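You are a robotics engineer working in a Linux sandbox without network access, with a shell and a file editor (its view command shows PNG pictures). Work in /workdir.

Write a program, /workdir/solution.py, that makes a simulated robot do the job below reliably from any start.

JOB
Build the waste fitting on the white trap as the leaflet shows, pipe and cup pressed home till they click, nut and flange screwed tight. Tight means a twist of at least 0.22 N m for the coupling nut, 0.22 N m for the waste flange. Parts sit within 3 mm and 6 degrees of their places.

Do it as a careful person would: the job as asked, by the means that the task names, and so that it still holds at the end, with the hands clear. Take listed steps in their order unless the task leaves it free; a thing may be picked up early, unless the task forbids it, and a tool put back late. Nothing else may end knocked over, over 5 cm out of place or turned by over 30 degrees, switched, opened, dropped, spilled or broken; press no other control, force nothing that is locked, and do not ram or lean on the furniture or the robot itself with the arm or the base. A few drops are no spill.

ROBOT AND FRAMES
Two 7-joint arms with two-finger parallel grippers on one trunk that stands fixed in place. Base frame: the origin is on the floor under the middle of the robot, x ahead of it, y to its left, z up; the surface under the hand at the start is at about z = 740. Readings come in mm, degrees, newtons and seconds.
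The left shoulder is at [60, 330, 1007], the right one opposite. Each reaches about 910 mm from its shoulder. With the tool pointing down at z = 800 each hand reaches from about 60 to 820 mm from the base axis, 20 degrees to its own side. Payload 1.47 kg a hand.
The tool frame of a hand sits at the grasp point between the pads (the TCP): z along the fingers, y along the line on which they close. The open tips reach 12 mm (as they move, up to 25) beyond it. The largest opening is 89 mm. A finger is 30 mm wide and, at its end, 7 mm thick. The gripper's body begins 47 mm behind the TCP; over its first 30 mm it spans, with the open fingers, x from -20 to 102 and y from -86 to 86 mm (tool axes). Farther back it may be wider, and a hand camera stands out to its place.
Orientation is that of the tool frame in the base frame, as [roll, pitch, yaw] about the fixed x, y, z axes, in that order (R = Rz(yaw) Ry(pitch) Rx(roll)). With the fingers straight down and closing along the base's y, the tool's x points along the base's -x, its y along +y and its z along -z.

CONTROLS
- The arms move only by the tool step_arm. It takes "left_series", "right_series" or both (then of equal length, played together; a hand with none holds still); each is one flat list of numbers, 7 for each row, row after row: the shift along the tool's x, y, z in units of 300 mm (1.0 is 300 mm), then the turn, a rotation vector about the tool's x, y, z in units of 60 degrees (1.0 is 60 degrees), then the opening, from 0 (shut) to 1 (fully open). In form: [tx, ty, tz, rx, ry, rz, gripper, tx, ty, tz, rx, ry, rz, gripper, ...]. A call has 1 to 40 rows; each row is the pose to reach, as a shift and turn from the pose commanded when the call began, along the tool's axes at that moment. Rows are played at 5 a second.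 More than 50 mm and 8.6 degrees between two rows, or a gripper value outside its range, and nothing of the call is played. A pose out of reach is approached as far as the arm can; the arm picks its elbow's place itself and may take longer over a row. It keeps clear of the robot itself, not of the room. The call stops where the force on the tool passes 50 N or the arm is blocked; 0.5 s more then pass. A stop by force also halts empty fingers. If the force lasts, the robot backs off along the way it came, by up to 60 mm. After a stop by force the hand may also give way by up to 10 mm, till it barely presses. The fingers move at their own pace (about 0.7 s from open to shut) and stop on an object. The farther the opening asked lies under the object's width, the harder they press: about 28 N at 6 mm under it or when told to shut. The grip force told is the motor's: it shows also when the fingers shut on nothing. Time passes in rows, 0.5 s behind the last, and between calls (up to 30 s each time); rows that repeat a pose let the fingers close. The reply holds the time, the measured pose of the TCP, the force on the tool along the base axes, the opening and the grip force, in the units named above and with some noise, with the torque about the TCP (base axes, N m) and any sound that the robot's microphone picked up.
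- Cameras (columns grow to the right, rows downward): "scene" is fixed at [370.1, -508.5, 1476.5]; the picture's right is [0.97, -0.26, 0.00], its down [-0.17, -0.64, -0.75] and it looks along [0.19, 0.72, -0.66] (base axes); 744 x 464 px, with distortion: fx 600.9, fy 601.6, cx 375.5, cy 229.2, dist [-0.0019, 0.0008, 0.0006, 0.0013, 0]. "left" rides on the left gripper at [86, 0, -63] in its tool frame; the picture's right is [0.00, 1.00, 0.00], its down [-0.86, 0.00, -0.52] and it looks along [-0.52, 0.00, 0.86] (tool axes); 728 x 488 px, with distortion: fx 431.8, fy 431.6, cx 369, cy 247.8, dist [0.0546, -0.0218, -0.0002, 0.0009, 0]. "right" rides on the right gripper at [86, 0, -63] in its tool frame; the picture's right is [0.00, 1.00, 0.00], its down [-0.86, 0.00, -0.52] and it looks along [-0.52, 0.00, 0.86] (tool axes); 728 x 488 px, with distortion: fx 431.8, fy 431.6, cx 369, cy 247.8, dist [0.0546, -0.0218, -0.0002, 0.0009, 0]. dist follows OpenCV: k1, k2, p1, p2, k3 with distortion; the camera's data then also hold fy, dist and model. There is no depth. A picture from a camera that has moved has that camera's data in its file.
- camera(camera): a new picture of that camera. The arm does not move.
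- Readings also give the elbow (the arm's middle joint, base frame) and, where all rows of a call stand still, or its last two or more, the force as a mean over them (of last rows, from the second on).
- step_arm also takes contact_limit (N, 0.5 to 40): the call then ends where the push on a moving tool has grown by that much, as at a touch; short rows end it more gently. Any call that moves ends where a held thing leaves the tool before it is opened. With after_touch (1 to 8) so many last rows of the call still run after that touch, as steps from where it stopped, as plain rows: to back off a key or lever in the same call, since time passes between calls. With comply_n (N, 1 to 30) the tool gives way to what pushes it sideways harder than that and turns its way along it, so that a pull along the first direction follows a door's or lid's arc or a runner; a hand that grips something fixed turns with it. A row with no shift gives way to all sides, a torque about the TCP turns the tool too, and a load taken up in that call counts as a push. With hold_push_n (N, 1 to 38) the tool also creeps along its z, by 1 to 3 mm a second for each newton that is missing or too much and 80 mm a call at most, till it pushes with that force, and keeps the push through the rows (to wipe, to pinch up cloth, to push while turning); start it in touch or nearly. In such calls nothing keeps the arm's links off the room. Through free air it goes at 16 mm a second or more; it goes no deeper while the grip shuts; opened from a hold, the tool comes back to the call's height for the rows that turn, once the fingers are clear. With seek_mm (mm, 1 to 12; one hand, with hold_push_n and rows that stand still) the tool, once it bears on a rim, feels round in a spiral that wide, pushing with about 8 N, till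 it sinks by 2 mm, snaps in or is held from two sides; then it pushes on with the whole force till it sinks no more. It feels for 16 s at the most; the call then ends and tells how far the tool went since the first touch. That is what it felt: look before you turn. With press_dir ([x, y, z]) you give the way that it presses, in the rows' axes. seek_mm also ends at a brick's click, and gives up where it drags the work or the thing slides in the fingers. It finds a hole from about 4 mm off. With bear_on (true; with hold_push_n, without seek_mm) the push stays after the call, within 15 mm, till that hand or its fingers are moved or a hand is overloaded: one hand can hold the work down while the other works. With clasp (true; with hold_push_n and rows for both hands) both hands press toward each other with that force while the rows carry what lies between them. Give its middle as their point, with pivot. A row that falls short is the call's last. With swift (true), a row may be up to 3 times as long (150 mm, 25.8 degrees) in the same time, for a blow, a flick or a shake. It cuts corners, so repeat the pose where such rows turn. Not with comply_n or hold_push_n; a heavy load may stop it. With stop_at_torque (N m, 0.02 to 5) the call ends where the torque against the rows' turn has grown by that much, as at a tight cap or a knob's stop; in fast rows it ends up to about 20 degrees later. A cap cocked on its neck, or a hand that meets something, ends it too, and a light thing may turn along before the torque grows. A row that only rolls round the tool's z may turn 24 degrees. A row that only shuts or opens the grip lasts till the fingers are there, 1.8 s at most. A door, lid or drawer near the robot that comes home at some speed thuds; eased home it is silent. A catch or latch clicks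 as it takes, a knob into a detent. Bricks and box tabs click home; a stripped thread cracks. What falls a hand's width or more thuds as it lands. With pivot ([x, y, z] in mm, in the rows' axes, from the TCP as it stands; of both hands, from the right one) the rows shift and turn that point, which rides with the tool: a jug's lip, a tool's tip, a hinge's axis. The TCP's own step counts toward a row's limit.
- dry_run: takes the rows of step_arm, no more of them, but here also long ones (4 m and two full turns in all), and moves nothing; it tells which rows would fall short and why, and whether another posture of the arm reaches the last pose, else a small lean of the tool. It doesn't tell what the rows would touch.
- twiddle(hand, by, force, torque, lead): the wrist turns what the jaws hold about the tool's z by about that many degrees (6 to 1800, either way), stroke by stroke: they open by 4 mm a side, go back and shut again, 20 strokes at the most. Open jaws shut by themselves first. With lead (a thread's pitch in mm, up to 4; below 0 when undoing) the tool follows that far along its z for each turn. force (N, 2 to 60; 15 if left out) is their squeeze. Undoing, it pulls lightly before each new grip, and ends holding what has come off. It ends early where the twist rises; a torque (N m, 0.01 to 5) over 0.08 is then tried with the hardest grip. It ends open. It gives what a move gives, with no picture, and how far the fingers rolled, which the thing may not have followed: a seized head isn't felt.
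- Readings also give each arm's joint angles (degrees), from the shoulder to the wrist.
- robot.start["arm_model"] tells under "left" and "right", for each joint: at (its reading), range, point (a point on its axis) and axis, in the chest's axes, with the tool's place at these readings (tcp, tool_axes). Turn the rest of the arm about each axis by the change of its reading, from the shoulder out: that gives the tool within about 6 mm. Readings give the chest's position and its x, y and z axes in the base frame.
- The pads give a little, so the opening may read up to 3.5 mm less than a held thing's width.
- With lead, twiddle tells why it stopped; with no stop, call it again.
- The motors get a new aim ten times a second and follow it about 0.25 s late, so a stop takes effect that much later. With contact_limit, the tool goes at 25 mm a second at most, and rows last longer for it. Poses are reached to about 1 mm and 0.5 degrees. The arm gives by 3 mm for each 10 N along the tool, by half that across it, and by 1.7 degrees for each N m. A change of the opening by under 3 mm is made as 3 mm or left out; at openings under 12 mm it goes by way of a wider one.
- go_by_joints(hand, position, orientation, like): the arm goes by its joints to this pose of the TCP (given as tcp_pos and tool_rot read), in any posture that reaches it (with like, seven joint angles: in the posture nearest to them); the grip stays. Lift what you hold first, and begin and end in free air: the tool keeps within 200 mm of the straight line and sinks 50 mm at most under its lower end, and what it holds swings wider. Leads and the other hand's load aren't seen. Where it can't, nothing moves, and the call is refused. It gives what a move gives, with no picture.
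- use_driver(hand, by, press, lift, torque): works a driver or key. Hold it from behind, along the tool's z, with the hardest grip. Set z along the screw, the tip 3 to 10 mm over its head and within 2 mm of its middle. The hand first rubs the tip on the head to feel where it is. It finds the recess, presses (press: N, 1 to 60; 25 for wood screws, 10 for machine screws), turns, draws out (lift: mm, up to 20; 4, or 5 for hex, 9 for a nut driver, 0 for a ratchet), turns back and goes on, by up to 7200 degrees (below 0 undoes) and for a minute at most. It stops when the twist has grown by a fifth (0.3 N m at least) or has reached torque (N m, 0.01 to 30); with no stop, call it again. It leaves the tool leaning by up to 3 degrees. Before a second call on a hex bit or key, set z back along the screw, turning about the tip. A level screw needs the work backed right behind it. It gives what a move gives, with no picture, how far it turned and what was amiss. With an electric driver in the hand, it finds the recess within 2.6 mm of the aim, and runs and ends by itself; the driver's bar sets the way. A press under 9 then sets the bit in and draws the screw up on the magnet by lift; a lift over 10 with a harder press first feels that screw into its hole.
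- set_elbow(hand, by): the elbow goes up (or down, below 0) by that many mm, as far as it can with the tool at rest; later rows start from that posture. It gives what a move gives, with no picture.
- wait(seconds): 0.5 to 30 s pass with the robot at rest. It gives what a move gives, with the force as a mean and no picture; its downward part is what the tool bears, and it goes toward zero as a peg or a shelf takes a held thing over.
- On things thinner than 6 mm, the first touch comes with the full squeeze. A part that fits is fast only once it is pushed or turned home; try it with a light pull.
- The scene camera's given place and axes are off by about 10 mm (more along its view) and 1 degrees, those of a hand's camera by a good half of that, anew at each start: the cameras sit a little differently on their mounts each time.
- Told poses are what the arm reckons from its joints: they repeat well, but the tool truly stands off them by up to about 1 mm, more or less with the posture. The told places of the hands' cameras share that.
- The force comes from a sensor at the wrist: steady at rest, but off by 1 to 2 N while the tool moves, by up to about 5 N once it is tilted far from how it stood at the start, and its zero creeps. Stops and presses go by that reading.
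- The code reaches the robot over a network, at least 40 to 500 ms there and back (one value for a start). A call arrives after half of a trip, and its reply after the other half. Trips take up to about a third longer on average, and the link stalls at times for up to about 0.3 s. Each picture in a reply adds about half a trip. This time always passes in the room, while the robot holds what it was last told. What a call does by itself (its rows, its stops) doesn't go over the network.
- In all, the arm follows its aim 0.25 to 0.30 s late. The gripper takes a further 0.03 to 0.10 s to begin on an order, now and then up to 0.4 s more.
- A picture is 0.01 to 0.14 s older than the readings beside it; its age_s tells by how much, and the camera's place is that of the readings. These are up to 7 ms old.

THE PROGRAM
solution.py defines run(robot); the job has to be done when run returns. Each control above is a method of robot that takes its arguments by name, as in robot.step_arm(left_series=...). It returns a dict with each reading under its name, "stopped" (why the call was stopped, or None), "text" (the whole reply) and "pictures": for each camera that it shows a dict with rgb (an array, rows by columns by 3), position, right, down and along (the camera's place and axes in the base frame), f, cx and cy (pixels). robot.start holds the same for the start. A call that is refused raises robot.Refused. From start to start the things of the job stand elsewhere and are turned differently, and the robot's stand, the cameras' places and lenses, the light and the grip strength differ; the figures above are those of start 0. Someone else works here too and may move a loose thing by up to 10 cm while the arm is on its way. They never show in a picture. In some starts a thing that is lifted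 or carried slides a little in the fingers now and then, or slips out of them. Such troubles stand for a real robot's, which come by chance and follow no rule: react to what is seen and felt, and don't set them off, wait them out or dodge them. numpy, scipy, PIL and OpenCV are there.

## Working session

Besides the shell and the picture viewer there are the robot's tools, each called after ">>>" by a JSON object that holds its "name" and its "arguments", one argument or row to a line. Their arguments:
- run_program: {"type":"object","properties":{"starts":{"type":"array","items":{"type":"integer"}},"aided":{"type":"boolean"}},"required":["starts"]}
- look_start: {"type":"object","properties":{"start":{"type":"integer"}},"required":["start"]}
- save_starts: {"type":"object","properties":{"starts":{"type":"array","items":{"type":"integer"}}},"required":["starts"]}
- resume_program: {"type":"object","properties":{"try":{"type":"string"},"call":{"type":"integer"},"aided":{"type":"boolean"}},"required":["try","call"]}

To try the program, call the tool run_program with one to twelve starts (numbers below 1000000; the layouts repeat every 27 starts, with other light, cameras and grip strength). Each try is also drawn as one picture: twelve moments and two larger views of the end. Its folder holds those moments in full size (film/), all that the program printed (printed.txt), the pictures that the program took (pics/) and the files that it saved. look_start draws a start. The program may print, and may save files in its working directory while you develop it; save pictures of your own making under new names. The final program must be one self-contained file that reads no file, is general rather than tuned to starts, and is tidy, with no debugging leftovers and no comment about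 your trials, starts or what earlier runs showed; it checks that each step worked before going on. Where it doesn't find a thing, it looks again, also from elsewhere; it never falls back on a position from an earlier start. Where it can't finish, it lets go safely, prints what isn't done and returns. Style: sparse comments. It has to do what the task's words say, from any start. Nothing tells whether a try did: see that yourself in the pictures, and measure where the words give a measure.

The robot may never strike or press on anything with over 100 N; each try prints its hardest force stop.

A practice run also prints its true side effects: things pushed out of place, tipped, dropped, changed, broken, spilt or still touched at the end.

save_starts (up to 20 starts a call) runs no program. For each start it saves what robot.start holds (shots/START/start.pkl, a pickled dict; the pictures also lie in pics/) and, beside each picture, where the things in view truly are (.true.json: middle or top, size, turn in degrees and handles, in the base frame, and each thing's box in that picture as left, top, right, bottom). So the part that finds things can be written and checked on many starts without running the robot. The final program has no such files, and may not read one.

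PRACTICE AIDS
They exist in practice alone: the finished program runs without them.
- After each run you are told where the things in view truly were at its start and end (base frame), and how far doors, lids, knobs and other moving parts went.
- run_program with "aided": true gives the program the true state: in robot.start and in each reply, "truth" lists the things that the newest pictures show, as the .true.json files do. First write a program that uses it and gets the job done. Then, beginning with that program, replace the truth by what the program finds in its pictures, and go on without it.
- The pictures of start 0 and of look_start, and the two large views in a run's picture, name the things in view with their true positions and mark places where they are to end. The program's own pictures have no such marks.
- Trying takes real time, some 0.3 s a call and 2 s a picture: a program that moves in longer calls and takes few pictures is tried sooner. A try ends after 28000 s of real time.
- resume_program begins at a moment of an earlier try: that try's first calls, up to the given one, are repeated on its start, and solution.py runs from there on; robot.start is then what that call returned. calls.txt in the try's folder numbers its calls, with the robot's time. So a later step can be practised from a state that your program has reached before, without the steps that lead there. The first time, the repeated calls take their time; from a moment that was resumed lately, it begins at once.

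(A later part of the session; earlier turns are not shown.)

>>> {"name": "run_program", "arguments": {
  "starts": [149,150,151,152,153,154,155,156,157,158,159,160],
  "aided": true
}}

```text
start 149: the program ran to its end; ended at 802 s after 364 calls; force stops 0; side effects: none; picture: runs/066_start149/film.png
truly, at the start (base frame, mm): pipe seal middle [496.0, 194.0, 744.0], turned 169.0 degrees; waste gasket middle [693.0, 47.0, 744.0], turned 70.0 degrees; basin plug middle [752.0, -102.0, 755.0], turned -120.0 degrees; tail pipe middle [416.0, 197.0, 756.0], turned -91.0 degrees; coupling nut middle [482.0, 81.0, 751.0], turned 17.0 degrees; waste cup middle [638.0, -98.0, 762.0], turned -113.0 degrees; waste flange middle [587.0, -215.0, 754.0], turned -28.0 degrees
truly, at the end (base frame, mm): waste gasket middle [600.0, 150.0, 908.0], turned 80.0 degrees; tail pipe middle [600.0, 150.0, 842.0], turned 150.0 degrees; coupling nut middle [600.0, 150.0, 833.0], turned 29.0 degrees; waste cup middle [600.0, 150.0, 886.0], turned -98.0 degrees; waste flange middle [600.0, 150.0, 906.0], turned -13.0 degrees
801 the waste fitting is built

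start 150: the program ran to its end; ended at 744 s after 369 calls; force stops 0; side effects: none; picture: runs/066_start150/film.png
truly, at the start (base frame, mm): pipe seal middle [552.0, -9.0, 744.0], turned -93.0 degrees; waste gasket middle [634.0, -167.0, 744.0], turned 172.0 degrees; basin plug middle [673.0, -285.0, 755.0], turned 38.0 degrees; tail pipe middle [747.0, 221.0, 756.0], turned -139.0 degrees; coupling nut middle [550.0, -82.0, 751.0], turned -116.0 degrees; waste cup middle [684.0, 138.0, 762.0], turned -172.0 degrees; waste flange middle [439.0, -32.0, 754.0], turned -65.0 degrees
truly, at the end (base frame, mm): waste gasket middle [650.0, 0.0, 908.0], turned 163.0 degrees; basin plug middle [650.0, 0.0, 916.0], turned 71.0 degrees; tail pipe middle [650.0, 0.0, 842.0], turned 72.0 degrees; coupling nut middle [650.0, 0.0, 833.0], turned -144.0 degrees; waste cup middle [650.0, 0.0, 886.0], turned 171.0 degrees; waste flange middle [650.0, 0.0, 906.0], turned -62.0 degrees
744 the waste fitting is built

start 151: the program ran to its end; ended at 811 s after 443 calls; force stops 1, the hardest at 51 N; side effects: none; picture: runs/066_start151/film.png
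truly, at the start (base frame, mm): pipe seal middle [547.0, 158.0, 744.0], turned 41.0 degrees; waste gasket middle [449.0, 133.0, 744.0], turned 42.0 degrees; basin plug middle [644.0, -276.0, 755.0], turned 136.0 degrees; tail pipe middle [359.0, 85.0, 756.0], turned 4.0 degrees; coupling nut middle [557.0, 263.0, 751.0], turned 122.0 degrees; waste cup middle [593.0, -173.0, 762.0], turned 167.0 degrees; waste flange middle [499.0, -25.0, 754.0], turned 41.0 degrees; leaflet middle [819.0, 138.0, 873.0], turned -97.0 degrees
truly, at the end (base frame, mm): waste gasket middle [601.0, 49.0, 908.0], turned 29.0 degrees; basin plug middle [600.0, 50.0, 916.0], turned 123.0 degrees; tail pipe middle [600.0, 50.0, 842.0], turned -57.0 degrees; coupling nut middle [600.0, 50.0, 833.0], turned 110.0 degrees; waste cup middle [600.0, 50.0, 886.0], turned -175.0 degrees; waste flange middle [600.0, 50.0, 906.0], turned 25.0 degrees
532 gasket: the hand met something on its way
751 plug: it slipped out of the fingers
811 the waste fitting is built

start 152: the program ran to its end; ended at 676 s after 333 calls; force stops 0; side effects: none; picture: runs/066_start152/film.png
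truly, at the start (base frame, mm): pipe seal middle [485.0, 70.0, 744.0], turned 94.0 degrees; waste gasket middle [391.0, -205.0, 744.0], turned -110.0 degrees; basin plug middle [761.0, -301.0, 755.0], turned -52.0 degrees; tail pipe middle [476.0, 226.0, 756.0], turned 159.0 degrees; coupling nut middle [526.0, -122.0, 751.0], turned -108.0 degrees; waste cup middle [669.0, 214.0, 762.0], turned -155.0 degrees; waste flange middle [624.0, -138.0, 754.0], turned 152.0 degrees
truly, at the end (base frame, mm): waste gasket middle [601.0, 50.0, 908.0], turned -77.0 degrees; basin plug middle [600.0, 50.0, 916.0], turned -15.0 degrees; tail pipe middle [600.0, 50.0, 842.0], turned -60.0 degrees; coupling nut middle [600.0, 50.0, 833.0], turned -118.0 degrees; waste cup middle [600.0, 50.0, 886.0], turned -162.0 degrees; waste flange middle [600.0, 50.0, 906.0], turned 178.0 degrees
676 the waste fitting is built

start 153: the program ran to its end; ended at 716 s after 384 calls; force stops 0; side effects: none; picture: runs/066_start153/film.png
truly, at the start (base frame, mm): pipe seal middle [598.0, 297.0, 744.0], turned 71.0 degrees; waste gasket middle [660.0, -409.0, 744.0], turned 47.0 degrees; basin plug middle [597.0, -229.0, 755.0], turned -52.0 degrees; tail pipe middle [604.0, 167.0, 756.0], turned 29.0 degrees; coupling nut middle [490.0, -35.0, 751.0], turned -56.0 degrees; waste cup middle [444.0, 99.0, 762.0], turned -32.0 degrees; waste flange middle [709.0, -200.0, 754.0], turned 117.0 degrees
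truly, at the end (base frame, mm): waste gasket middle [601.0, 0.0, 908.0], turned 76.0 degrees; basin plug middle [600.0, -1.0, 916.0], turned -37.0 degrees; tail pipe middle [600.0, 0.0, 842.0], turned -120.0 degrees; coupling nut middle [600.0, 0.0, 833.0], turned -64.0 degrees; waste cup middle [600.0, 0.0, 886.0], turned -37.0 degrees; waste flange middle [600.0, 0.0, 906.0], turned 133.0 degrees
497 flange: it slipped out of the fingers
716 the waste fitting is built

start 154: the program ran to its end; ended at 766 s after 358 calls; force stops 0; side effects: none; picture: runs/066_start154/film.png
truly, at the start (base frame, mm): pipe seal middle [699.0, 278.0, 744.0], turned -10.0 degrees; waste gasket middle [647.0, -377.0, 744.0], turned -159.0 degrees; basin plug middle [720.0, -181.0, 755.0], turned 150.0 degrees; tail pipe middle [519.0, 152.0, 756.0], turned 142.0 degrees; coupling nut middle [695.0, 168.0, 751.0], turned -79.0 degrees; waste cup middle [552.0, -354.0, 762.0], turned -71.0 degrees; waste flange middle [409.0, -101.0, 754.0], turned 89.0 degrees
truly, at the end (base frame, mm): waste gasket middle [651.0, 0.0, 908.0], turned -117.0 degrees; basin plug middle [650.0, 0.0, 916.0], turned 165.0 degrees; tail pipe middle [650.0, 0.0, 842.0], turned 74.0 degrees; coupling nut middle [650.0, 0.0, 833.0], turned -96.0 degrees; waste cup middle [650.0, 0.0, 886.0], turned -35.0 degrees; waste flange middle [650.0, 0.0, 906.0], turned 86.0 degrees
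765 the waste fitting is built

start 155: the program ran to its end; ended at 621 s after 339 calls; force stops 0; side effects: none; picture: runs/066_start155/film.png
truly, at the start (base frame, mm): pipe seal middle [589.0, 211.0, 744.0], turned -100.0 degrees; waste gasket middle [640.0, -144.0, 744.0], turned 56.0 degrees; basin plug middle [508.0, -13.0, 755.0], turned -4.0 degrees; tail pipe middle [470.0, 90.0, 756.0], turned 143.0 degrees; coupling nut middle [604.0, 343.0, 751.0], turned 110.0 degrees; waste cup middle [660.0, 135.0, 762.0], turned -164.0 degrees; waste flange middle [697.0, -243.0, 754.0], turned 139.0 degrees
truly, at the end (base frame, mm): waste gasket middle [651.0, 0.0, 910.0], turned 35.0 degrees; basin plug middle [508.0, -13.0, 755.0], turned -4.0 degrees; tail pipe middle [650.0, 0.0, 842.0], turned 139.0 degrees; coupling nut middle [650.0, 0.0, 833.0], turned 78.0 degrees; waste cup middle [650.0, 0.0, 886.0], turned 177.0 degrees; waste flange middle [697.0, -243.0, 754.0], turned 139.0 degrees
525 gasket: the stack is out of reach
535 gasket: the stack is out of reach
542 gasket: the stack is out of reach
550 gasket: the stack is out of reach
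558 gasket: the stack is out of reach
566 gasket: the stack is out of reach
574 gasket: the stack is out of reach
583 gasket: the stack is out of reach
591 gasket: the stack is out of reach
599 gasket: the stack is out of reach
608 gasket: the stack is out of reach
616 gasket: the stack is out of reach
620 not fitted: gasket, flange, plug

start 156: the program ran to its end; ended at 668 s after 353 calls; force stops 0; side effects: none; picture: runs/066_start156/film.png
truly, at the start (base frame, mm): pipe seal middle [697.0, 284.0, 744.0], turned 131.0 degrees; waste gasket middle [384.0, -55.0, 744.0], turned -158.0 degrees; basin plug middle [622.0, -216.0, 755.0], turned -82.0 degrees; tail pipe middle [478.0, 4.0, 756.0], turned 144.0 degrees; coupling nut middle [655.0, 182.0, 751.0], turned -22.0 degrees; waste cup middle [620.0, -345.0, 762.0], turned 100.0 degrees; waste flange middle [683.0, -92.0, 754.0], turned 33.0 degrees
truly, at the end (base frame, mm): waste gasket middle [601.0, 49.0, 908.0], turned -136.0 degrees; basin plug middle [601.0, 50.0, 916.0], turned -61.0 degrees; tail pipe middle [600.0, 50.0, 842.0], turned -60.0 degrees; coupling nut middle [600.0, 50.0, 833.0], turned -52.0 degrees; waste cup middle [600.0, 50.0, 886.0], turned 136.0 degrees; waste flange middle [600.0, 50.0, 906.0], turned 39.0 degrees
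377 cup: it is no longer where it was
667 the waste fitting is built

start 157: the program ran to its end; ended at 720 s after 378 calls; force stops 0; side effects: none; picture: runs/066_start157/film.png
truly, at the start (base frame, mm): pipe seal middle [521.0, 217.0, 744.0], turned -40.0 degrees; waste gasket middle [561.0, -128.0, 744.0], turned 139.0 degrees; basin plug middle [325.0, -78.0, 755.0], turned -51.0 degrees; tail pipe middle [626.0, 370.0, 756.0], turned -85.0 degrees; coupling nut middle [632.0, 256.0, 751.0], turned -31.0 degrees; waste cup middle [683.0, -66.0, 762.0], turned -13.0 degrees; waste flange middle [442.0, 4.0, 754.0], turned 123.0 degrees
truly, at the end (base frame, mm): waste gasket middle [601.0, 50.0, 908.0], turned 162.0 degrees; basin plug middle [600.0, 49.0, 916.0], turned -16.0 degrees; tail pipe middle [600.0, 50.0, 842.0], turned 45.0 degrees; coupling nut middle [600.0, 50.0, 833.0], turned -66.0 degrees; waste cup middle [600.0, 50.0, 886.0], turned -12.0 degrees; waste flange middle [600.0, 50.0, 906.0], turned 137.0 degrees
173 seal: it slipped out of the fingers
720 the waste fitting is built

start 158: the program ran to its end; ended at 774 s after 386 calls; force stops 0; side effects: none; picture: runs/066_start158/film.png
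truly, at the start (base frame, mm): pipe seal middle [670.0, 300.0, 744.0], turned 153.0 degrees; waste gasket middle [484.0, 88.0, 744.0], turned 118.0 degrees; basin plug middle [562.0, -224.0, 755.0], turned -30.0 degrees; tail pipe middle [701.0, 157.0, 756.0], turned -134.0 degrees; coupling nut middle [495.0, -62.0, 751.0], turned -112.0 degrees; waste cup middle [647.0, -93.0, 762.0], turned 159.0 degrees; waste flange middle [660.0, -277.0, 754.0], turned -10.0 degrees
truly, at the end (base frame, mm): pipe seal middle [600.0, 50.0, 836.0], turned 131.0 degrees; waste gasket middle [600.0, 50.0, 908.0], turned 113.0 degrees; tail pipe middle [600.0, 50.0, 842.0], turned -22.0 degrees; coupling nut middle [600.0, 50.0, 833.0], turned -97.0 degrees; waste cup middle [600.0, 50.0, 886.0], turned 173.0 degrees
135 pipe: it is no longer where it was
773 the waste fitting is built

start 159: the program ran to its end; ended at 854 s after 376 calls; force stops 0; side effects: none; picture: runs/066_start159/film.png
truly, at the start (base frame, mm): pipe seal middle [675.0, 182.0, 744.0], turned 95.0 degrees; waste gasket middle [701.0, -331.0, 744.0], turned 115.0 degrees; basin plug middle [576.0, -122.0, 755.0], turned 42.0 degrees; tail pipe middle [593.0, 195.0, 756.0], turned 30.0 degrees; coupling nut middle [477.0, 74.0, 751.0], turned 125.0 degrees; waste cup middle [694.0, -154.0, 762.0], turned 10.0 degrees; waste flange middle [477.0, -249.0, 754.0], turned 56.0 degrees
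truly, at the end (base frame, mm): waste gasket middle [600.0, 50.0, 908.0], turned 154.0 degrees; basin plug middle [600.0, 50.0, 916.0], turned 55.0 degrees; tail pipe middle [600.0, 50.0, 842.0], turned -104.0 degrees; coupling nut middle [600.0, 50.0, 833.0], turned 106.0 degrees; waste cup middle [600.0, 50.0, 886.0], turned 31.0 degrees; waste flange middle [600.0, 50.0, 906.0], turned 66.0 degrees
853 the waste fitting is built

start 160: the program ran to its end; ended at 840 s after 424 calls; force stops 0; side effects: none; picture: runs/066_start160/film.png
truly, at the start (base frame, mm): pipe seal middle [496.0, 209.0, 744.0], turned 177.0 degrees; waste gasket middle [644.0, -143.0, 744.0], turned 104.0 degrees; basin plug middle [726.0, -129.0, 755.0], turned -41.0 degrees; tail pipe middle [507.0, 57.0, 756.0], turned -57.0 degrees; coupling nut middle [767.0, 51.0, 751.0], turned 113.0 degrees; waste cup middle [686.0, 309.0, 762.0], turned 167.0 degrees; waste flange middle [611.0, -242.0, 754.0], turned 125.0 degrees
truly, at the end (base frame, mm): waste gasket middle [650.0, 100.0, 908.0], turned 48.0 degrees; basin plug middle [650.0, 100.0, 916.0], turned -25.0 degrees; tail pipe middle [650.0, 100.0, 842.0], turned -76.0 degrees; coupling nut middle [650.0, 100.0, 833.0], turned 140.0 degrees; waste cup middle [650.0, 100.0, 886.0], turned 161.0 degrees; waste flange middle [650.0, 100.0, 906.0], turned 138.0 degrees
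280 seal: it does not slide home
466 cup: it slipped out of the fingers
572 gasket: it slipped out of the fingers
637 gasket: it slipped out of the fingers
839 the waste fitting is built
```

```bash
cd /workdir && python tmp/summ.py 066; head -4 runs/066_start155/log.txt; sed -n '/== gasket/,$p' runs/066_start155/log.txt | head -24 | cut -c1-170; echo; head -4 runs/066_start151/log.txt;  sed -n '/== gasket/,/== flange/p' runs/066_start151/log.txt | cut -c1-220; sed -n '/== seal/,/== nut/p' runs/066_start160/log.txt | cut -c1-170
```

```text
066_start149 pi 20N 63.6 se 19N 90.9 nu N 82.3 cu 28N 123.3 ga 16N 163.5 fl N 151.9 pl N 159.0
066_start150 pi 28N 64.7 se 16N 93.3 nu N 81.6 cu 28N 123.4 ga 13N 163.4 fl N 151.8 pl 6N 160.7
066_start151 pi 28N 64.6 se 16N 90.6 nu N 81.9 cu 28N 123.7 ga 13N 163.7 fl N 152.0 pl 6N 159.8
      521 gasket ['the left tool went since the first touch: [3.3, 2.8, -1.0]']
      521 gasket seek
      532 gasket ['stops so far: 1, the hardest at 51 N', 'stopped in row 1 (left hand): the force on the tool passed its limit at 51 N (the readings are from aft
      534 gasket ['stops so far: 1, the hardest at 51 N']
      534 gasket lay
      540 gasket ['stops so far: 1, the hardest at 51 N']
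      542 gasket ['stops so far: 1, the hardest at 51 N']
      543 gasket ['stops so far: 1, the hardest at 51 N']
      546 gasket ['stops so far: 1, the hardest at 51 N']
      548 gasket ['stops so far: 1, the hardest at 51 N']
      549 gasket ['stops so far: 1, the hardest at 51 N']
      553 gasket ['stops so far: 1, the hardest at 51 N']
      555 gasket ['stops so far: 1, the hardest at 51 N']
      557 gasket ['stops so far: 1, the hardest at 51 N']
      558 gasket ['stops so far: 1, the hardest at 51 N']
      561 gasket ['stops so far: 1, the hardest at 51 N']
      565 gasket ['stops so far: 1, the hardest at 51 N']
      568 gasket ['stops so far: 1, the hardest at 51 N']
      569 gasket ['stops so far: 1, the hardest at 51 N']
      570 gasket ['stops so far: 1, the hardest at 51 N']
      571 gasket ['stops so far: 1, the hardest at 51 N']
      573 gasket ['stops so far: 1, the hardest at 51 N']
      574 gasket ['stops so far: 1, the hardest at 51 N']
      574 gasket ['stops so far: 1, the hardest at 51 N']
      576 gasket ['stops so far: 1, the hardest at 51 N']
      577 gasket ['stops so far: 1, the hardest at 51 N']
      580 gasket ['stops so far: 1, the hardest at 51 N']
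      581 gasket ['stops so far: 1, the hardest at 51 N']
      582 gasket ['stops so far: 1, the hardest at 51 N']
      583 gasket ['stops so far: 1, the hardest at 51 N']
      584 gasket ['stops so far: 1, the hardest at 51 N']
      586 gasket ['stops so far: 1, the hardest at 51 N']
      588 gasket ['stops so far: 1, the hardest at 51 N']
      590 gasket ['stops so far: 1, the hardest at 51 N']
      592 gasket ['stops so far: 1, the hardest at 51 N']
      595 gasket ['stops so far: 1, the hardest at 51 N']
      598 gasket ['stops so far: 1, the hardest at 51 N']
      599 gasket ['stops so far: 1, the hardest at 51 N']
      600 gasket ['stops so far: 1, the hardest at 51 N']
      602 gasket ['stops so far: 1, the hardest at 51 N']
      604 gasket ['stops so far: 1, the hardest at 51 N']
      605 gasket ['stops so far: 1, the hardest at 51 N']
      607 gasket ['stops so far: 1, the hardest at 51 N']
      607 gasket ['stops so far: 1, the hardest at 51 N']
      608 gasket ['stops so far: 1, the hardest at 51 N']
      609 gasket ['stops so far: 1, the hardest at 51 N']
      610 gasket ['stops so far: 1, the hardest at 51 N']
      611 gasket ['stops so far: 1, the hardest at 51 N']
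      612 gasket ['stops so far: 1, the hardest at 51 N']
      614 gasket ['stops so far: 1, the hardest at 51 N']
      615 gasket ['stops so far: 1, the hardest at 51 N']
      617 gasket ['stops so far: 1, the hardest at 51 N']
      618 gasket ['stops so far: 1, the hardest at 51 N']
      620 gasket ['stops so far: 1, the hardest at 51 N']
      621 gasket ['stops so far: 1, the hardest at 51 N']
      622 gasket ['stops so far: 1, the hardest at 51 N']
      626 flange ['stops so far: 1, the hardest at 51 N']
      629 flange ['stops so far: 1, the hardest at 51 N']
      630 flange ['stops so far: 1, the hardest at 51 N']
      632 flange ['stops so far: 1, the hardest at 51 N']
      633 flange ['stops so far: 1, the hardest at 51 N']
      635 flange ['stops so far: 1, the hardest at 51 N']
      637 flange ['stops so far: 1, the hardest at 51 N']
      639 flange ['stops so far: 1, the hardest at 51 N']
      639 flange ['stops so far: 1, the hardest at 51 N']
      640 flange ['stops so far: 1, the hardest at 51 N']
      641 flange ['stops so far: 1, the hardest at 51 N']
      642 flange ['stops so far: 1, the hardest at 51 N']
      645 flange ['stops so far: 1, the hardest at 51 N']
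      647 flange ['stops so far: 1, the hardest at 51 N']
      648 flange ['stops so far: 1, the hardest at 51 N']
      650 flange ['stops so far: 1, the hardest at 51 N']
      653 flange ['stops so far: 1, the hardest at 51 N']
      656 flange ['stops so far: 1, the hardest at 51 N']
      728 flange ['stops so far: 1, the hardest at 51 N']
      731 flange ['stops so far: 1, the hardest at 51 N']
      735 plug ['stops so far: 1, the hardest at 51 N']
      739 plug ['stops so far: 1, the hardest at 51 N']
      742 plug ['stops so far: 1, the hardest at 51 N']
      743 plug ['stops so far: 1, the hardest at 51 N']
      745 plug ['stops so far: 1, the hardest at 51 N']
      746 plug ['stops so far: 1, the hardest at 51 N']
      748 plug ['stops so far: 1, the hardest at 51 N']
      753 plug ['stops so far: 1, the hardest at 51 N']
      754 plug ['stops so far: 1, the hardest at 51 N']
      756 plug ['stops so far: 1, the hardest at 51 N']
      759 plug ['stops so far: 1, the hardest at 51 N']
      766 plug ['stops so far: 1, the hardest at 51 N']
      769 plug ['stops so far: 1, the hardest at 51 N']
      774 plug ['stops so far: 1, the hardest at 51 N']
      780 plug ['stops so far: 1, the hardest at 51 N']
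      782 plug ['stops so far: 1, the hardest at 51 N']
      783 plug ['stops so far: 1, the hardest at 51 N']
      784 plug ['stops so far: 1, the hardest at 51 N']
      786 plug ['stops so far: 1, the hardest at 51 N']
      787 plug ['stops so far: 1, the hardest at 51 N']
      789 plug ['stops so far: 1, the hardest at 51 N']
      792 plug ['stops so far: 1, the hardest at 51 N']
      793 plug ['stops so far: 1, the hardest at 51 N']
      794 plug ['stops so far: 1, the hardest at 51 N']
      794 plug ['stops so far: 1, the hardest at 51 N']
      795 plug ['stops so far: 1, the hardest at 51 N']
      796 plug ['stops so far: 1, the hardest at 51 N']
      799 plug ['stops so far: 1, the hardest at 51 N']
      801 plug ['stops so far: 1, the hardest at 51 N']
      802 plug ['stops so far: 1, the hardest at 51 N']
      804 plug ['stops so far: 1, the hardest at 51 N']
      805 plug ['stops so far: 1, the hardest at 51 N']
      807 plug ['stops so far: 1, the hardest at 51 N']
      811 plug ['stops so far: 1, the hardest at 51 N']
066_start152 pi 20N 63.9 se 13N 92.1 nu N 81.6 cu 28N 123.2 ga 13N 163.0 fl N 151.2 pl 6N 159.3
066_start153 pi 28N 64.7 se 13N 91.7 nu N 81.7 cu 28N 123.5 ga 16N 164.1 fl N 151.7 pl 6N 160.3
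066_start154 pi 28N 64.0 se 13N 91.2 nu N 82.0 cu 28N 123.4 ga 13N 162.3 fl N 151.4 pl N 159.8
066_start155 pi 28N 63.8 se 13N 91.1 nu N 81.8 cu 28N 123.1 ga 9N 165.9 fl N None pl N None
066_start156 pi 28N 64.5 se 13N 92.4 nu N 81.2 cu 28N 123.1 ga 13N 164.4 fl N 151.9 pl N 159.3
066_start157 pi 20N 64.6 se 16N 91.6 nu N 81.8 cu 28N 123.1 ga 13N 163.6 fl N 151.7 pl 6N 159.7
      104 pipe load [-8.7  0.5  9. ] turn 8.4 [0.19, 0.76] w 31.2 err [-0.4 -0.4 -0.7] tilt 82/80
066_start158 pi 20N 64.8 se 22N 91.7 nu N 81.8 cu 35N 123.6 ga 16N 163.4 fl N 151.9 pl N 160.0
      109 pipe lay
      157 pipe lay
066_start159 pi 28N 65.2 se 13N 91.6 nu N 81.0 cu 28N 123.5 ga 13N 163.3 fl N 151.6 pl 6N 159.0
      123 pipe lay
066_start160 pi 28N 64.2 se 22N 92.7 nu N 81.5 cu 28N 123.6 ga 13N 162.8 fl N 151.7 pl N 158.3
  48 calib left [-2.8  1.7 -6.7  0.3 -0.2 -0.1] [650.3  -0.  740.7]
  51   repose [ 44.  50. -30.  54.  23.  80. 101.]
  74 calib right [ 0.8  2.  -6.6 -0.   0.2 -0. ] [650.4  -0.  740.6]
  74 loose seal(590,210) gasket(640,-144) pipe(471,90,t90 b-66) nut(605,343) cup(660,134) flange(698,-242) plug(509,-12)
 466 == gasket
 466 take right [ 646.4 -166.6  768.9] [15. -0.  0.] effort 12
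 473   repose [ 17. -28. -26. 131. -12.  74.  -3.]
 488   touch True low corner 0.1 [-0.6 -0.6  0.6]
 493   shut w 9.3 low corner 3.0 [-0.7 -0.5  0.4]
 495   load [ 0.4 -0.2  0.3] turn 0.1 [0.81, 0.81] w 9.3 err [ 0.6 -0.1  1.1] tilt 0/0
 498   load [-0.3  0.1 -0.2] turn 0.0 [0.83, 0.83] w 9.3 err [0.1 0.7 0.6] tilt 0/0
 501   load [0.  0.3 0.4] turn 0.0 [0.81, 0.81] w 9.3 err [0.3 0.7 0.2] tilt 0/0
 505   let go r [647.9 -22.7 935.4] [-6. -0.  0.] w9.3 F[-0.3 -0.2  0.9] [  0.2   0.3 166.6]
 507   push 9  tips [ -2.2 -22.7 167.8] w 9.3 [-1.5 -1.5  8.9]
 511   push 2.5  tips [ -2.4 -22.9 167.8] w 12.3 [-0.3 -1.   3.2]
 525   stack [  0.4   0.3 165.8] 0.8 err [-0.2  0.2  0.9] tilt 1/1
 525 !! gasket: the stack is out of reach
 532   stack [  0.4   0.3 165.8] 0.8 err [-0.2  0.2  0.9] tilt 1/1
 532 == gasket
 535   stack [  0.7   0.4 166.2] 0.8 err [0.1 0.3 1.3] tilt 1/1
 535 !! gasket: the stack is out of reach
 541   stack [  0.7   0.6 166.3] 0.79 err [0.  0.5 1.5] tilt 1/1
 541 == gasket
 542   stack [  0.3   0.4 165.9] 0.78 err [-0.3  0.2  1. ] tilt 1/1
 542 !! gasket: the stack is out of reach
 548   stack [  0.6   0.4 166.6] 0.78 err [0.  0.3 1.7] tilt 1/1
 548 == gasket
 550   stack [  0.4   0.4 165.9] 0.79 err [-0.2  0.3  1. ] tilt 1/1

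  43 calib left [-3.   4.3 -2.1  0.1  0.1 -0. ] [600.   50.2 741. ]
  60   repose [  7.  16.  29. 116. -17.  26.  12.]
  65 calib right [  5.7  -3.6 -16.3  -0.1   0.2  -0.2] [599.6  50.  739.4]
  65 loose seal(544,157) gasket(448,133) flange(498,-24) pipe(358,83,t90 b-59) cup(593,-172) nut(556,264) plug(645,-276)
 445 == gasket
 445 take left [436.7 112.8 768.4] [-30.  -0.   0.] effort 8
 462   touch True low corner -0.8 [0.4 0.  0.9]
 469   shut w 9.2 low corner 2.0 [ 0.2 -0.2  0.7]
 470   load [-0.7  0.  -0.8] turn 0.9 [0.69, 0.7] w 9.2 err [ 0.1 -0.   0.6] tilt 1/0
 473   load [  0.3  -0.1 -10.9] turn 0.4 [0.27, 0.68] w 8.8 err [ 0.4  0.  -0.1] tilt 0/1
 477   load [-0.5  0.2 -0.6] turn 0.1 [0.65, 0.65] w 8.8 err [-0.6  0.1  0.8] tilt 0/1
 486   push 6  tips [-11.4 -21.2 167.9] w 8.8 [-0.3  0.7  6.3]
 487   load [-0.2 -0.3 -0. ] turn 0.1 [0.65, 0.65] w 8.8 err [0.1 0.4 1.2] tilt 1/1
 488   load [-0.1  0.2 -0.2] turn 0.1 [0.66, 0.66] w 8.8 err [0.4 0.3 1. ] tilt 1/1
 494   load [-0.2 -0.   0.1] turn 0.2 [0.65, 0.65] w 8.8 err [0.1 0.8 1.4] tilt 0/1
 502   push 6  tips [-11.6 -19.4 167.8] w 8.8 [ 0.4 -1.4  5. ]
 504   load [ 0.1 -0.1 -0.2] turn 0.1 [0.66, 0.66] w 8.8 err [-0.4  0.8  0.9] tilt 0/1
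 521   >> ['the left tool went since the first touch: [3.3, 2.8, -1.0]']
 521   push 8 {'seek_mm': 4} tips [ -8.7 -16.5 166.7] w 8.8 [-0.3  3.8  9.2]
 523   load [ 0.1 -0.2 -3.5] turn 0.2 [0.16, 0.66] w 8.8 err [0.2 1.  1.4] tilt 0/1
 529   load [ 0.4 -0.2  0.1] turn 0.0 [0.64, 0.64] w 8.8 err [-0.4  0.8  0.9] tilt 0/1
 532   >> ['stops so far: 1, the hardest at 51 N', 'stopped in row 1 (left hand): the force on the tool passed its limit at 51 N (the readings are from after the stop)']
 532 !! gasket: the hand met something on its way
 534   >> ['stops so far: 1, the hardest at 51 N']
 534 == gasket
 534 lay down
 540   >> ['stops so far: 1, the hardest at 51 N']
 542   >> ['stops so far: 1, the hardest at 51 N']
 543   >> ['stops so far: 1, the hardest at 51 N']
 543   let go l [442.   64.4 765.4] [-50.   0.  -0.] w8.8 F[ 0.2 -0.1  0.8] [-140.2   29.9   12.9]
 546   >> ['stops so far: 1, the hardest at 51 N']
 546   push 9  tips [-158.    14.1   -0.5] w 8.8 [-0.3  0.4  9.5]
 548   >> ['stops so far: 1, the hardest at 51 N']
 549   >> ['stops so far: 1, the hardest at 51 N']
 549   push 2.5  tips [-158.4   14.3   -0.4] w 12.4 [0.3 0.1 1. ]
 553   >> ['stops so far: 1, the hardest at 51 N']
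 555   >> ['stops so far: 1, the hardest at 51 N']
 557   >> ['stops so far: 1, the hardest at 51 N']
 557   shut w 0.0 low corner 24.0 [0.4 0.  0.6]
 558   >> ['stops so far: 1, the hardest at 51 N']
 561   >> ['stops so far: 1, the hardest at 51 N']
 561 loose gasket(459,78) flange(498,-24) plug(645,-276)
 561 take left [447.8  58.4 768.4] [-30.  -0.   0.] effort 8
 565   >> ['stops so far: 1, the hardest at 51 N']
 568   >> ['stops so far: 1, the hardest at 51 N']
 569   >> ['stops so far: 1, the hardest at 51 N']
 570   >> ['stops so far: 1, the hardest at 51 N']
 571   >> ['stops so far: 1, the hardest at 51 N']
 573   >> ['stops so far: 1, the hardest at 51 N']
 573   touch True low corner -0.6 [0.4 0.  0.9]
 574   >> ['stops so far: 1, the hardest at 51 N']
 574   >> ['stops so far: 1, the hardest at 51 N']
 576   >> ['stops so far: 1, the hardest at 51 N']
 576   shut w 9.6 low corner 2.6 [0.4 0.1 0.9]
 577   >> ['stops so far: 1, the hardest at 51 N']
 577   load [-0.6  0.4 -0.7] turn 0.8 [0.71, 0.71] w 9.6 err [-0.7  0.3  1.1] tilt 1/0
 580   >> ['stops so far: 1, the hardest at 51 N']
 580   load [ 0.6 -0.4  0. ] turn 0.2 [0.71, 0.71] w 9.6 err [0.5 0.2 1.3] tilt 0/1
 581   >> ['stops so far: 1, the hardest at 51 N']
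 582   >> ['stops so far: 1, the hardest at 51 N']
 582   load [-0.4  0.2 -0.1] turn 0.0 [0.7, 0.7] w 9.6 err [-0.1  0.2  1. ] tilt 0/1
 583   >> ['stops so far: 1, the hardest at 51 N']
 584   >> ['stops so far: 1, the hardest at 51 N']
 586   >> ['stops so far: 1, the hardest at 51 N']
 586   let go l [588.5  30.2 934.9] [-31.   1.  -0.] w9.6 F[ 0.4 -0.1  0.9] [  0.3  -0.2 166.4]
 588   >> ['stops so far: 1, the hardest at 51 N']
 588   push 9  tips [-11.1 -20.6 167.6] w 9.6 [-1.   1.1  8.5]
 590   >> ['stops so far: 1, the hardest at 51 N']
 592   >> ['stops so far: 1, the hardest at 51 N']
 592   push 2.5  tips [-11.4 -20.6 167.6] w 12.4 [0.4 0.1 2.7]
 595   >> ['stops so far: 1, the hardest at 51 N']
 598   >> ['stops so far: 1, the hardest at 51 N']
 599   >> ['stops so far: 1, the hardest at 51 N']
 600   >> ['stops so far: 1, the hardest at 51 N']
 602   >> ['stops so far: 1, the hardest at 51 N']
 602   stack [  0.9  -0.6 165.7] 0.85 err [-0.2  0.5  1.2] tilt 1/1
 604   >> ['stops so far: 1, the hardest at 51 N']
 605   >> ['stops so far: 1, the hardest at 51 N']
 607   >> ['stops so far: 1, the hardest at 51 N']
 607   gauge 45 -> 44.8 asked 45.0
 607   >> ['stops so far: 1, the hardest at 51 N']
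 608   >> ['stops so far: 1, the hardest at 51 N']
 609   >> ['stops so far: 1, the hardest at 51 N']
 610   >> ['stops so far: 1, the hardest at 51 N']
 611   >> ['stops so far: 1, the hardest at 51 N']
 612   >> ['stops so far: 1, the hardest at 51 N']
 614   >> ['stops so far: 1, the hardest at 51 N']
 615   >> ['stops so far: 1, the hardest at 51 N']
 615   push 13  tips [  0.5  -1.2 172.7] w 45.6 [-2.   1.6 12.7]
 617   >> ['stops so far: 1, the hardest at 51 N']
 617   push 13  tips [  0.4  -1.  172. ] w 45.2 [ 0.   0.3 11.9]
 618   >> ['stops so far: 1, the hardest at 51 N']
 620   >> ['stops so far: 1, the hardest at 51 N']
 621   >> ['stops so far: 1, the hardest at 51 N']
 622   >> ['stops so far: 1, the hardest at 51 N']
 622   stack [  0.8  -0.5 163.7] 0.87 err [-0.3  0.7  1.2] tilt 1/1
 622 state flange after call 366
 622 == flange
 175 == seal
 175 take left [499.8 221.8 769.8] [-15.  -0.   0.] effort 7
 189   touch True low corner 0.0 [ 0.3  0.1 -0.4]
 194   shut w 12.0 low corner 3.9 [0.6 0.5 0. ]
 195   load [-0.1 -0.2  0.3] turn 0.4 [0.76, 0.77] w 12.0 err [ 0.3 -0.6  1.2] tilt 0/0
 199   load [-0.  -0.2  0.1] turn 0.2 [0.79, 0.79] w 12.0 err [ 0.3 -0.3  0.5] tilt 0/0
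 204   load [0.  0.5 0.1] turn 0.1 [0.78, 0.78] w 12.0 err [ 0.1 -0.4  1.1] tilt 0/0
 208   let go l [657.2 111.9 907.1] [-23.   0.  -0.] w12.0 F[0.2 0.5 0.2] [  0.8  -0.7 136.6]
 210   push 9  tips [  5.6  12.9 137.9] w 12.0 [-1.   1.   8.5]
 214   push 2.5  tips [  5.6  12.8 138. ] w 15.2 [-0.2  0.5  2.5]
 225   stack [  0.4   0.  134.2] 0.89 err [ 0.3 -0.2  1.3] tilt 1/0
 230   gauge 28 -> 28.0 asked 28.0
 239   push 13  tips [  0.1   0.1 138. ] w 28.0 [-1.9  0.4  8.3]
 247   gauge 33.8 -> 33.9 asked 33.8
 254   push 13  tips [  1.1  -0.  133.1] w 33.9 [-1.2  0.5  7.6]
 261   gauge 32.7 -> 32.8 asked 32.7
 263   push 13  tips [  0.5   0.  121.8] w 33.3 [-1.1  0.4  7.5]
 265   push 13  tips [  0.4   0.2 109.6] w 33.3 [-1.8  0.2  8.7]
 267   push 13  tips [  0.5   0.2 108.7] w 33.6 [-1.5  1.  12.6]
 269   push 16  tips [ -1.1   2.1 100.4] w 35.2 [-0.9  1.6  6.5]
 270   push 16  tips [ -1.1   2.  100.1] w 35.2 [-1.5  2.  14.8]
 273   push 19  tips [-1.1  2.  99.9] w 35.2 [-0.4  1.4 17.8]
 274   push 22  tips [-1.2  2.  99.5] w 35.5 [ 0.3  1.3 20.5]
 280 !! seal: it does not slide home
 286   stack [-0.5  0.2 93.6] 0.69 err [ 1.4 -0.3  1.7] tilt 3/4
 286 == seal
 288   stack [-0.4 -0.3 93.1] 0.72 err [ 1.4 -0.7  1.2] tilt 3/4
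 293   gauge 28 -> 28.0 asked 28.0
 303   push 13  tips [  0.6  -0.2 137.8] w 28.5 [-1.1  1.3 11.9]
 310   gauge 33.8 -> 33.9 asked 33.8
 316   push 13  tips [  0.1  -0.4 117.9] w 33.9 [ 0.4  0.3 -0.1]
 321   gauge 32.7 -> 32.8 asked 32.7
 324   push 13  tips [ 1.3 -0.7 99.8] w 33.6 [-1.6  1.4 11.8]
 325   push 13  tips [ 1.3 -0.6 99.8] w 33.3 [ 1.2  0.3 12.1]
 332   stack [-0.1 -0.3 92.7] 0.75 err [0.9 0.3 1.9] tilt 1/0
 332 state nut after call 200
 332 == nut
```

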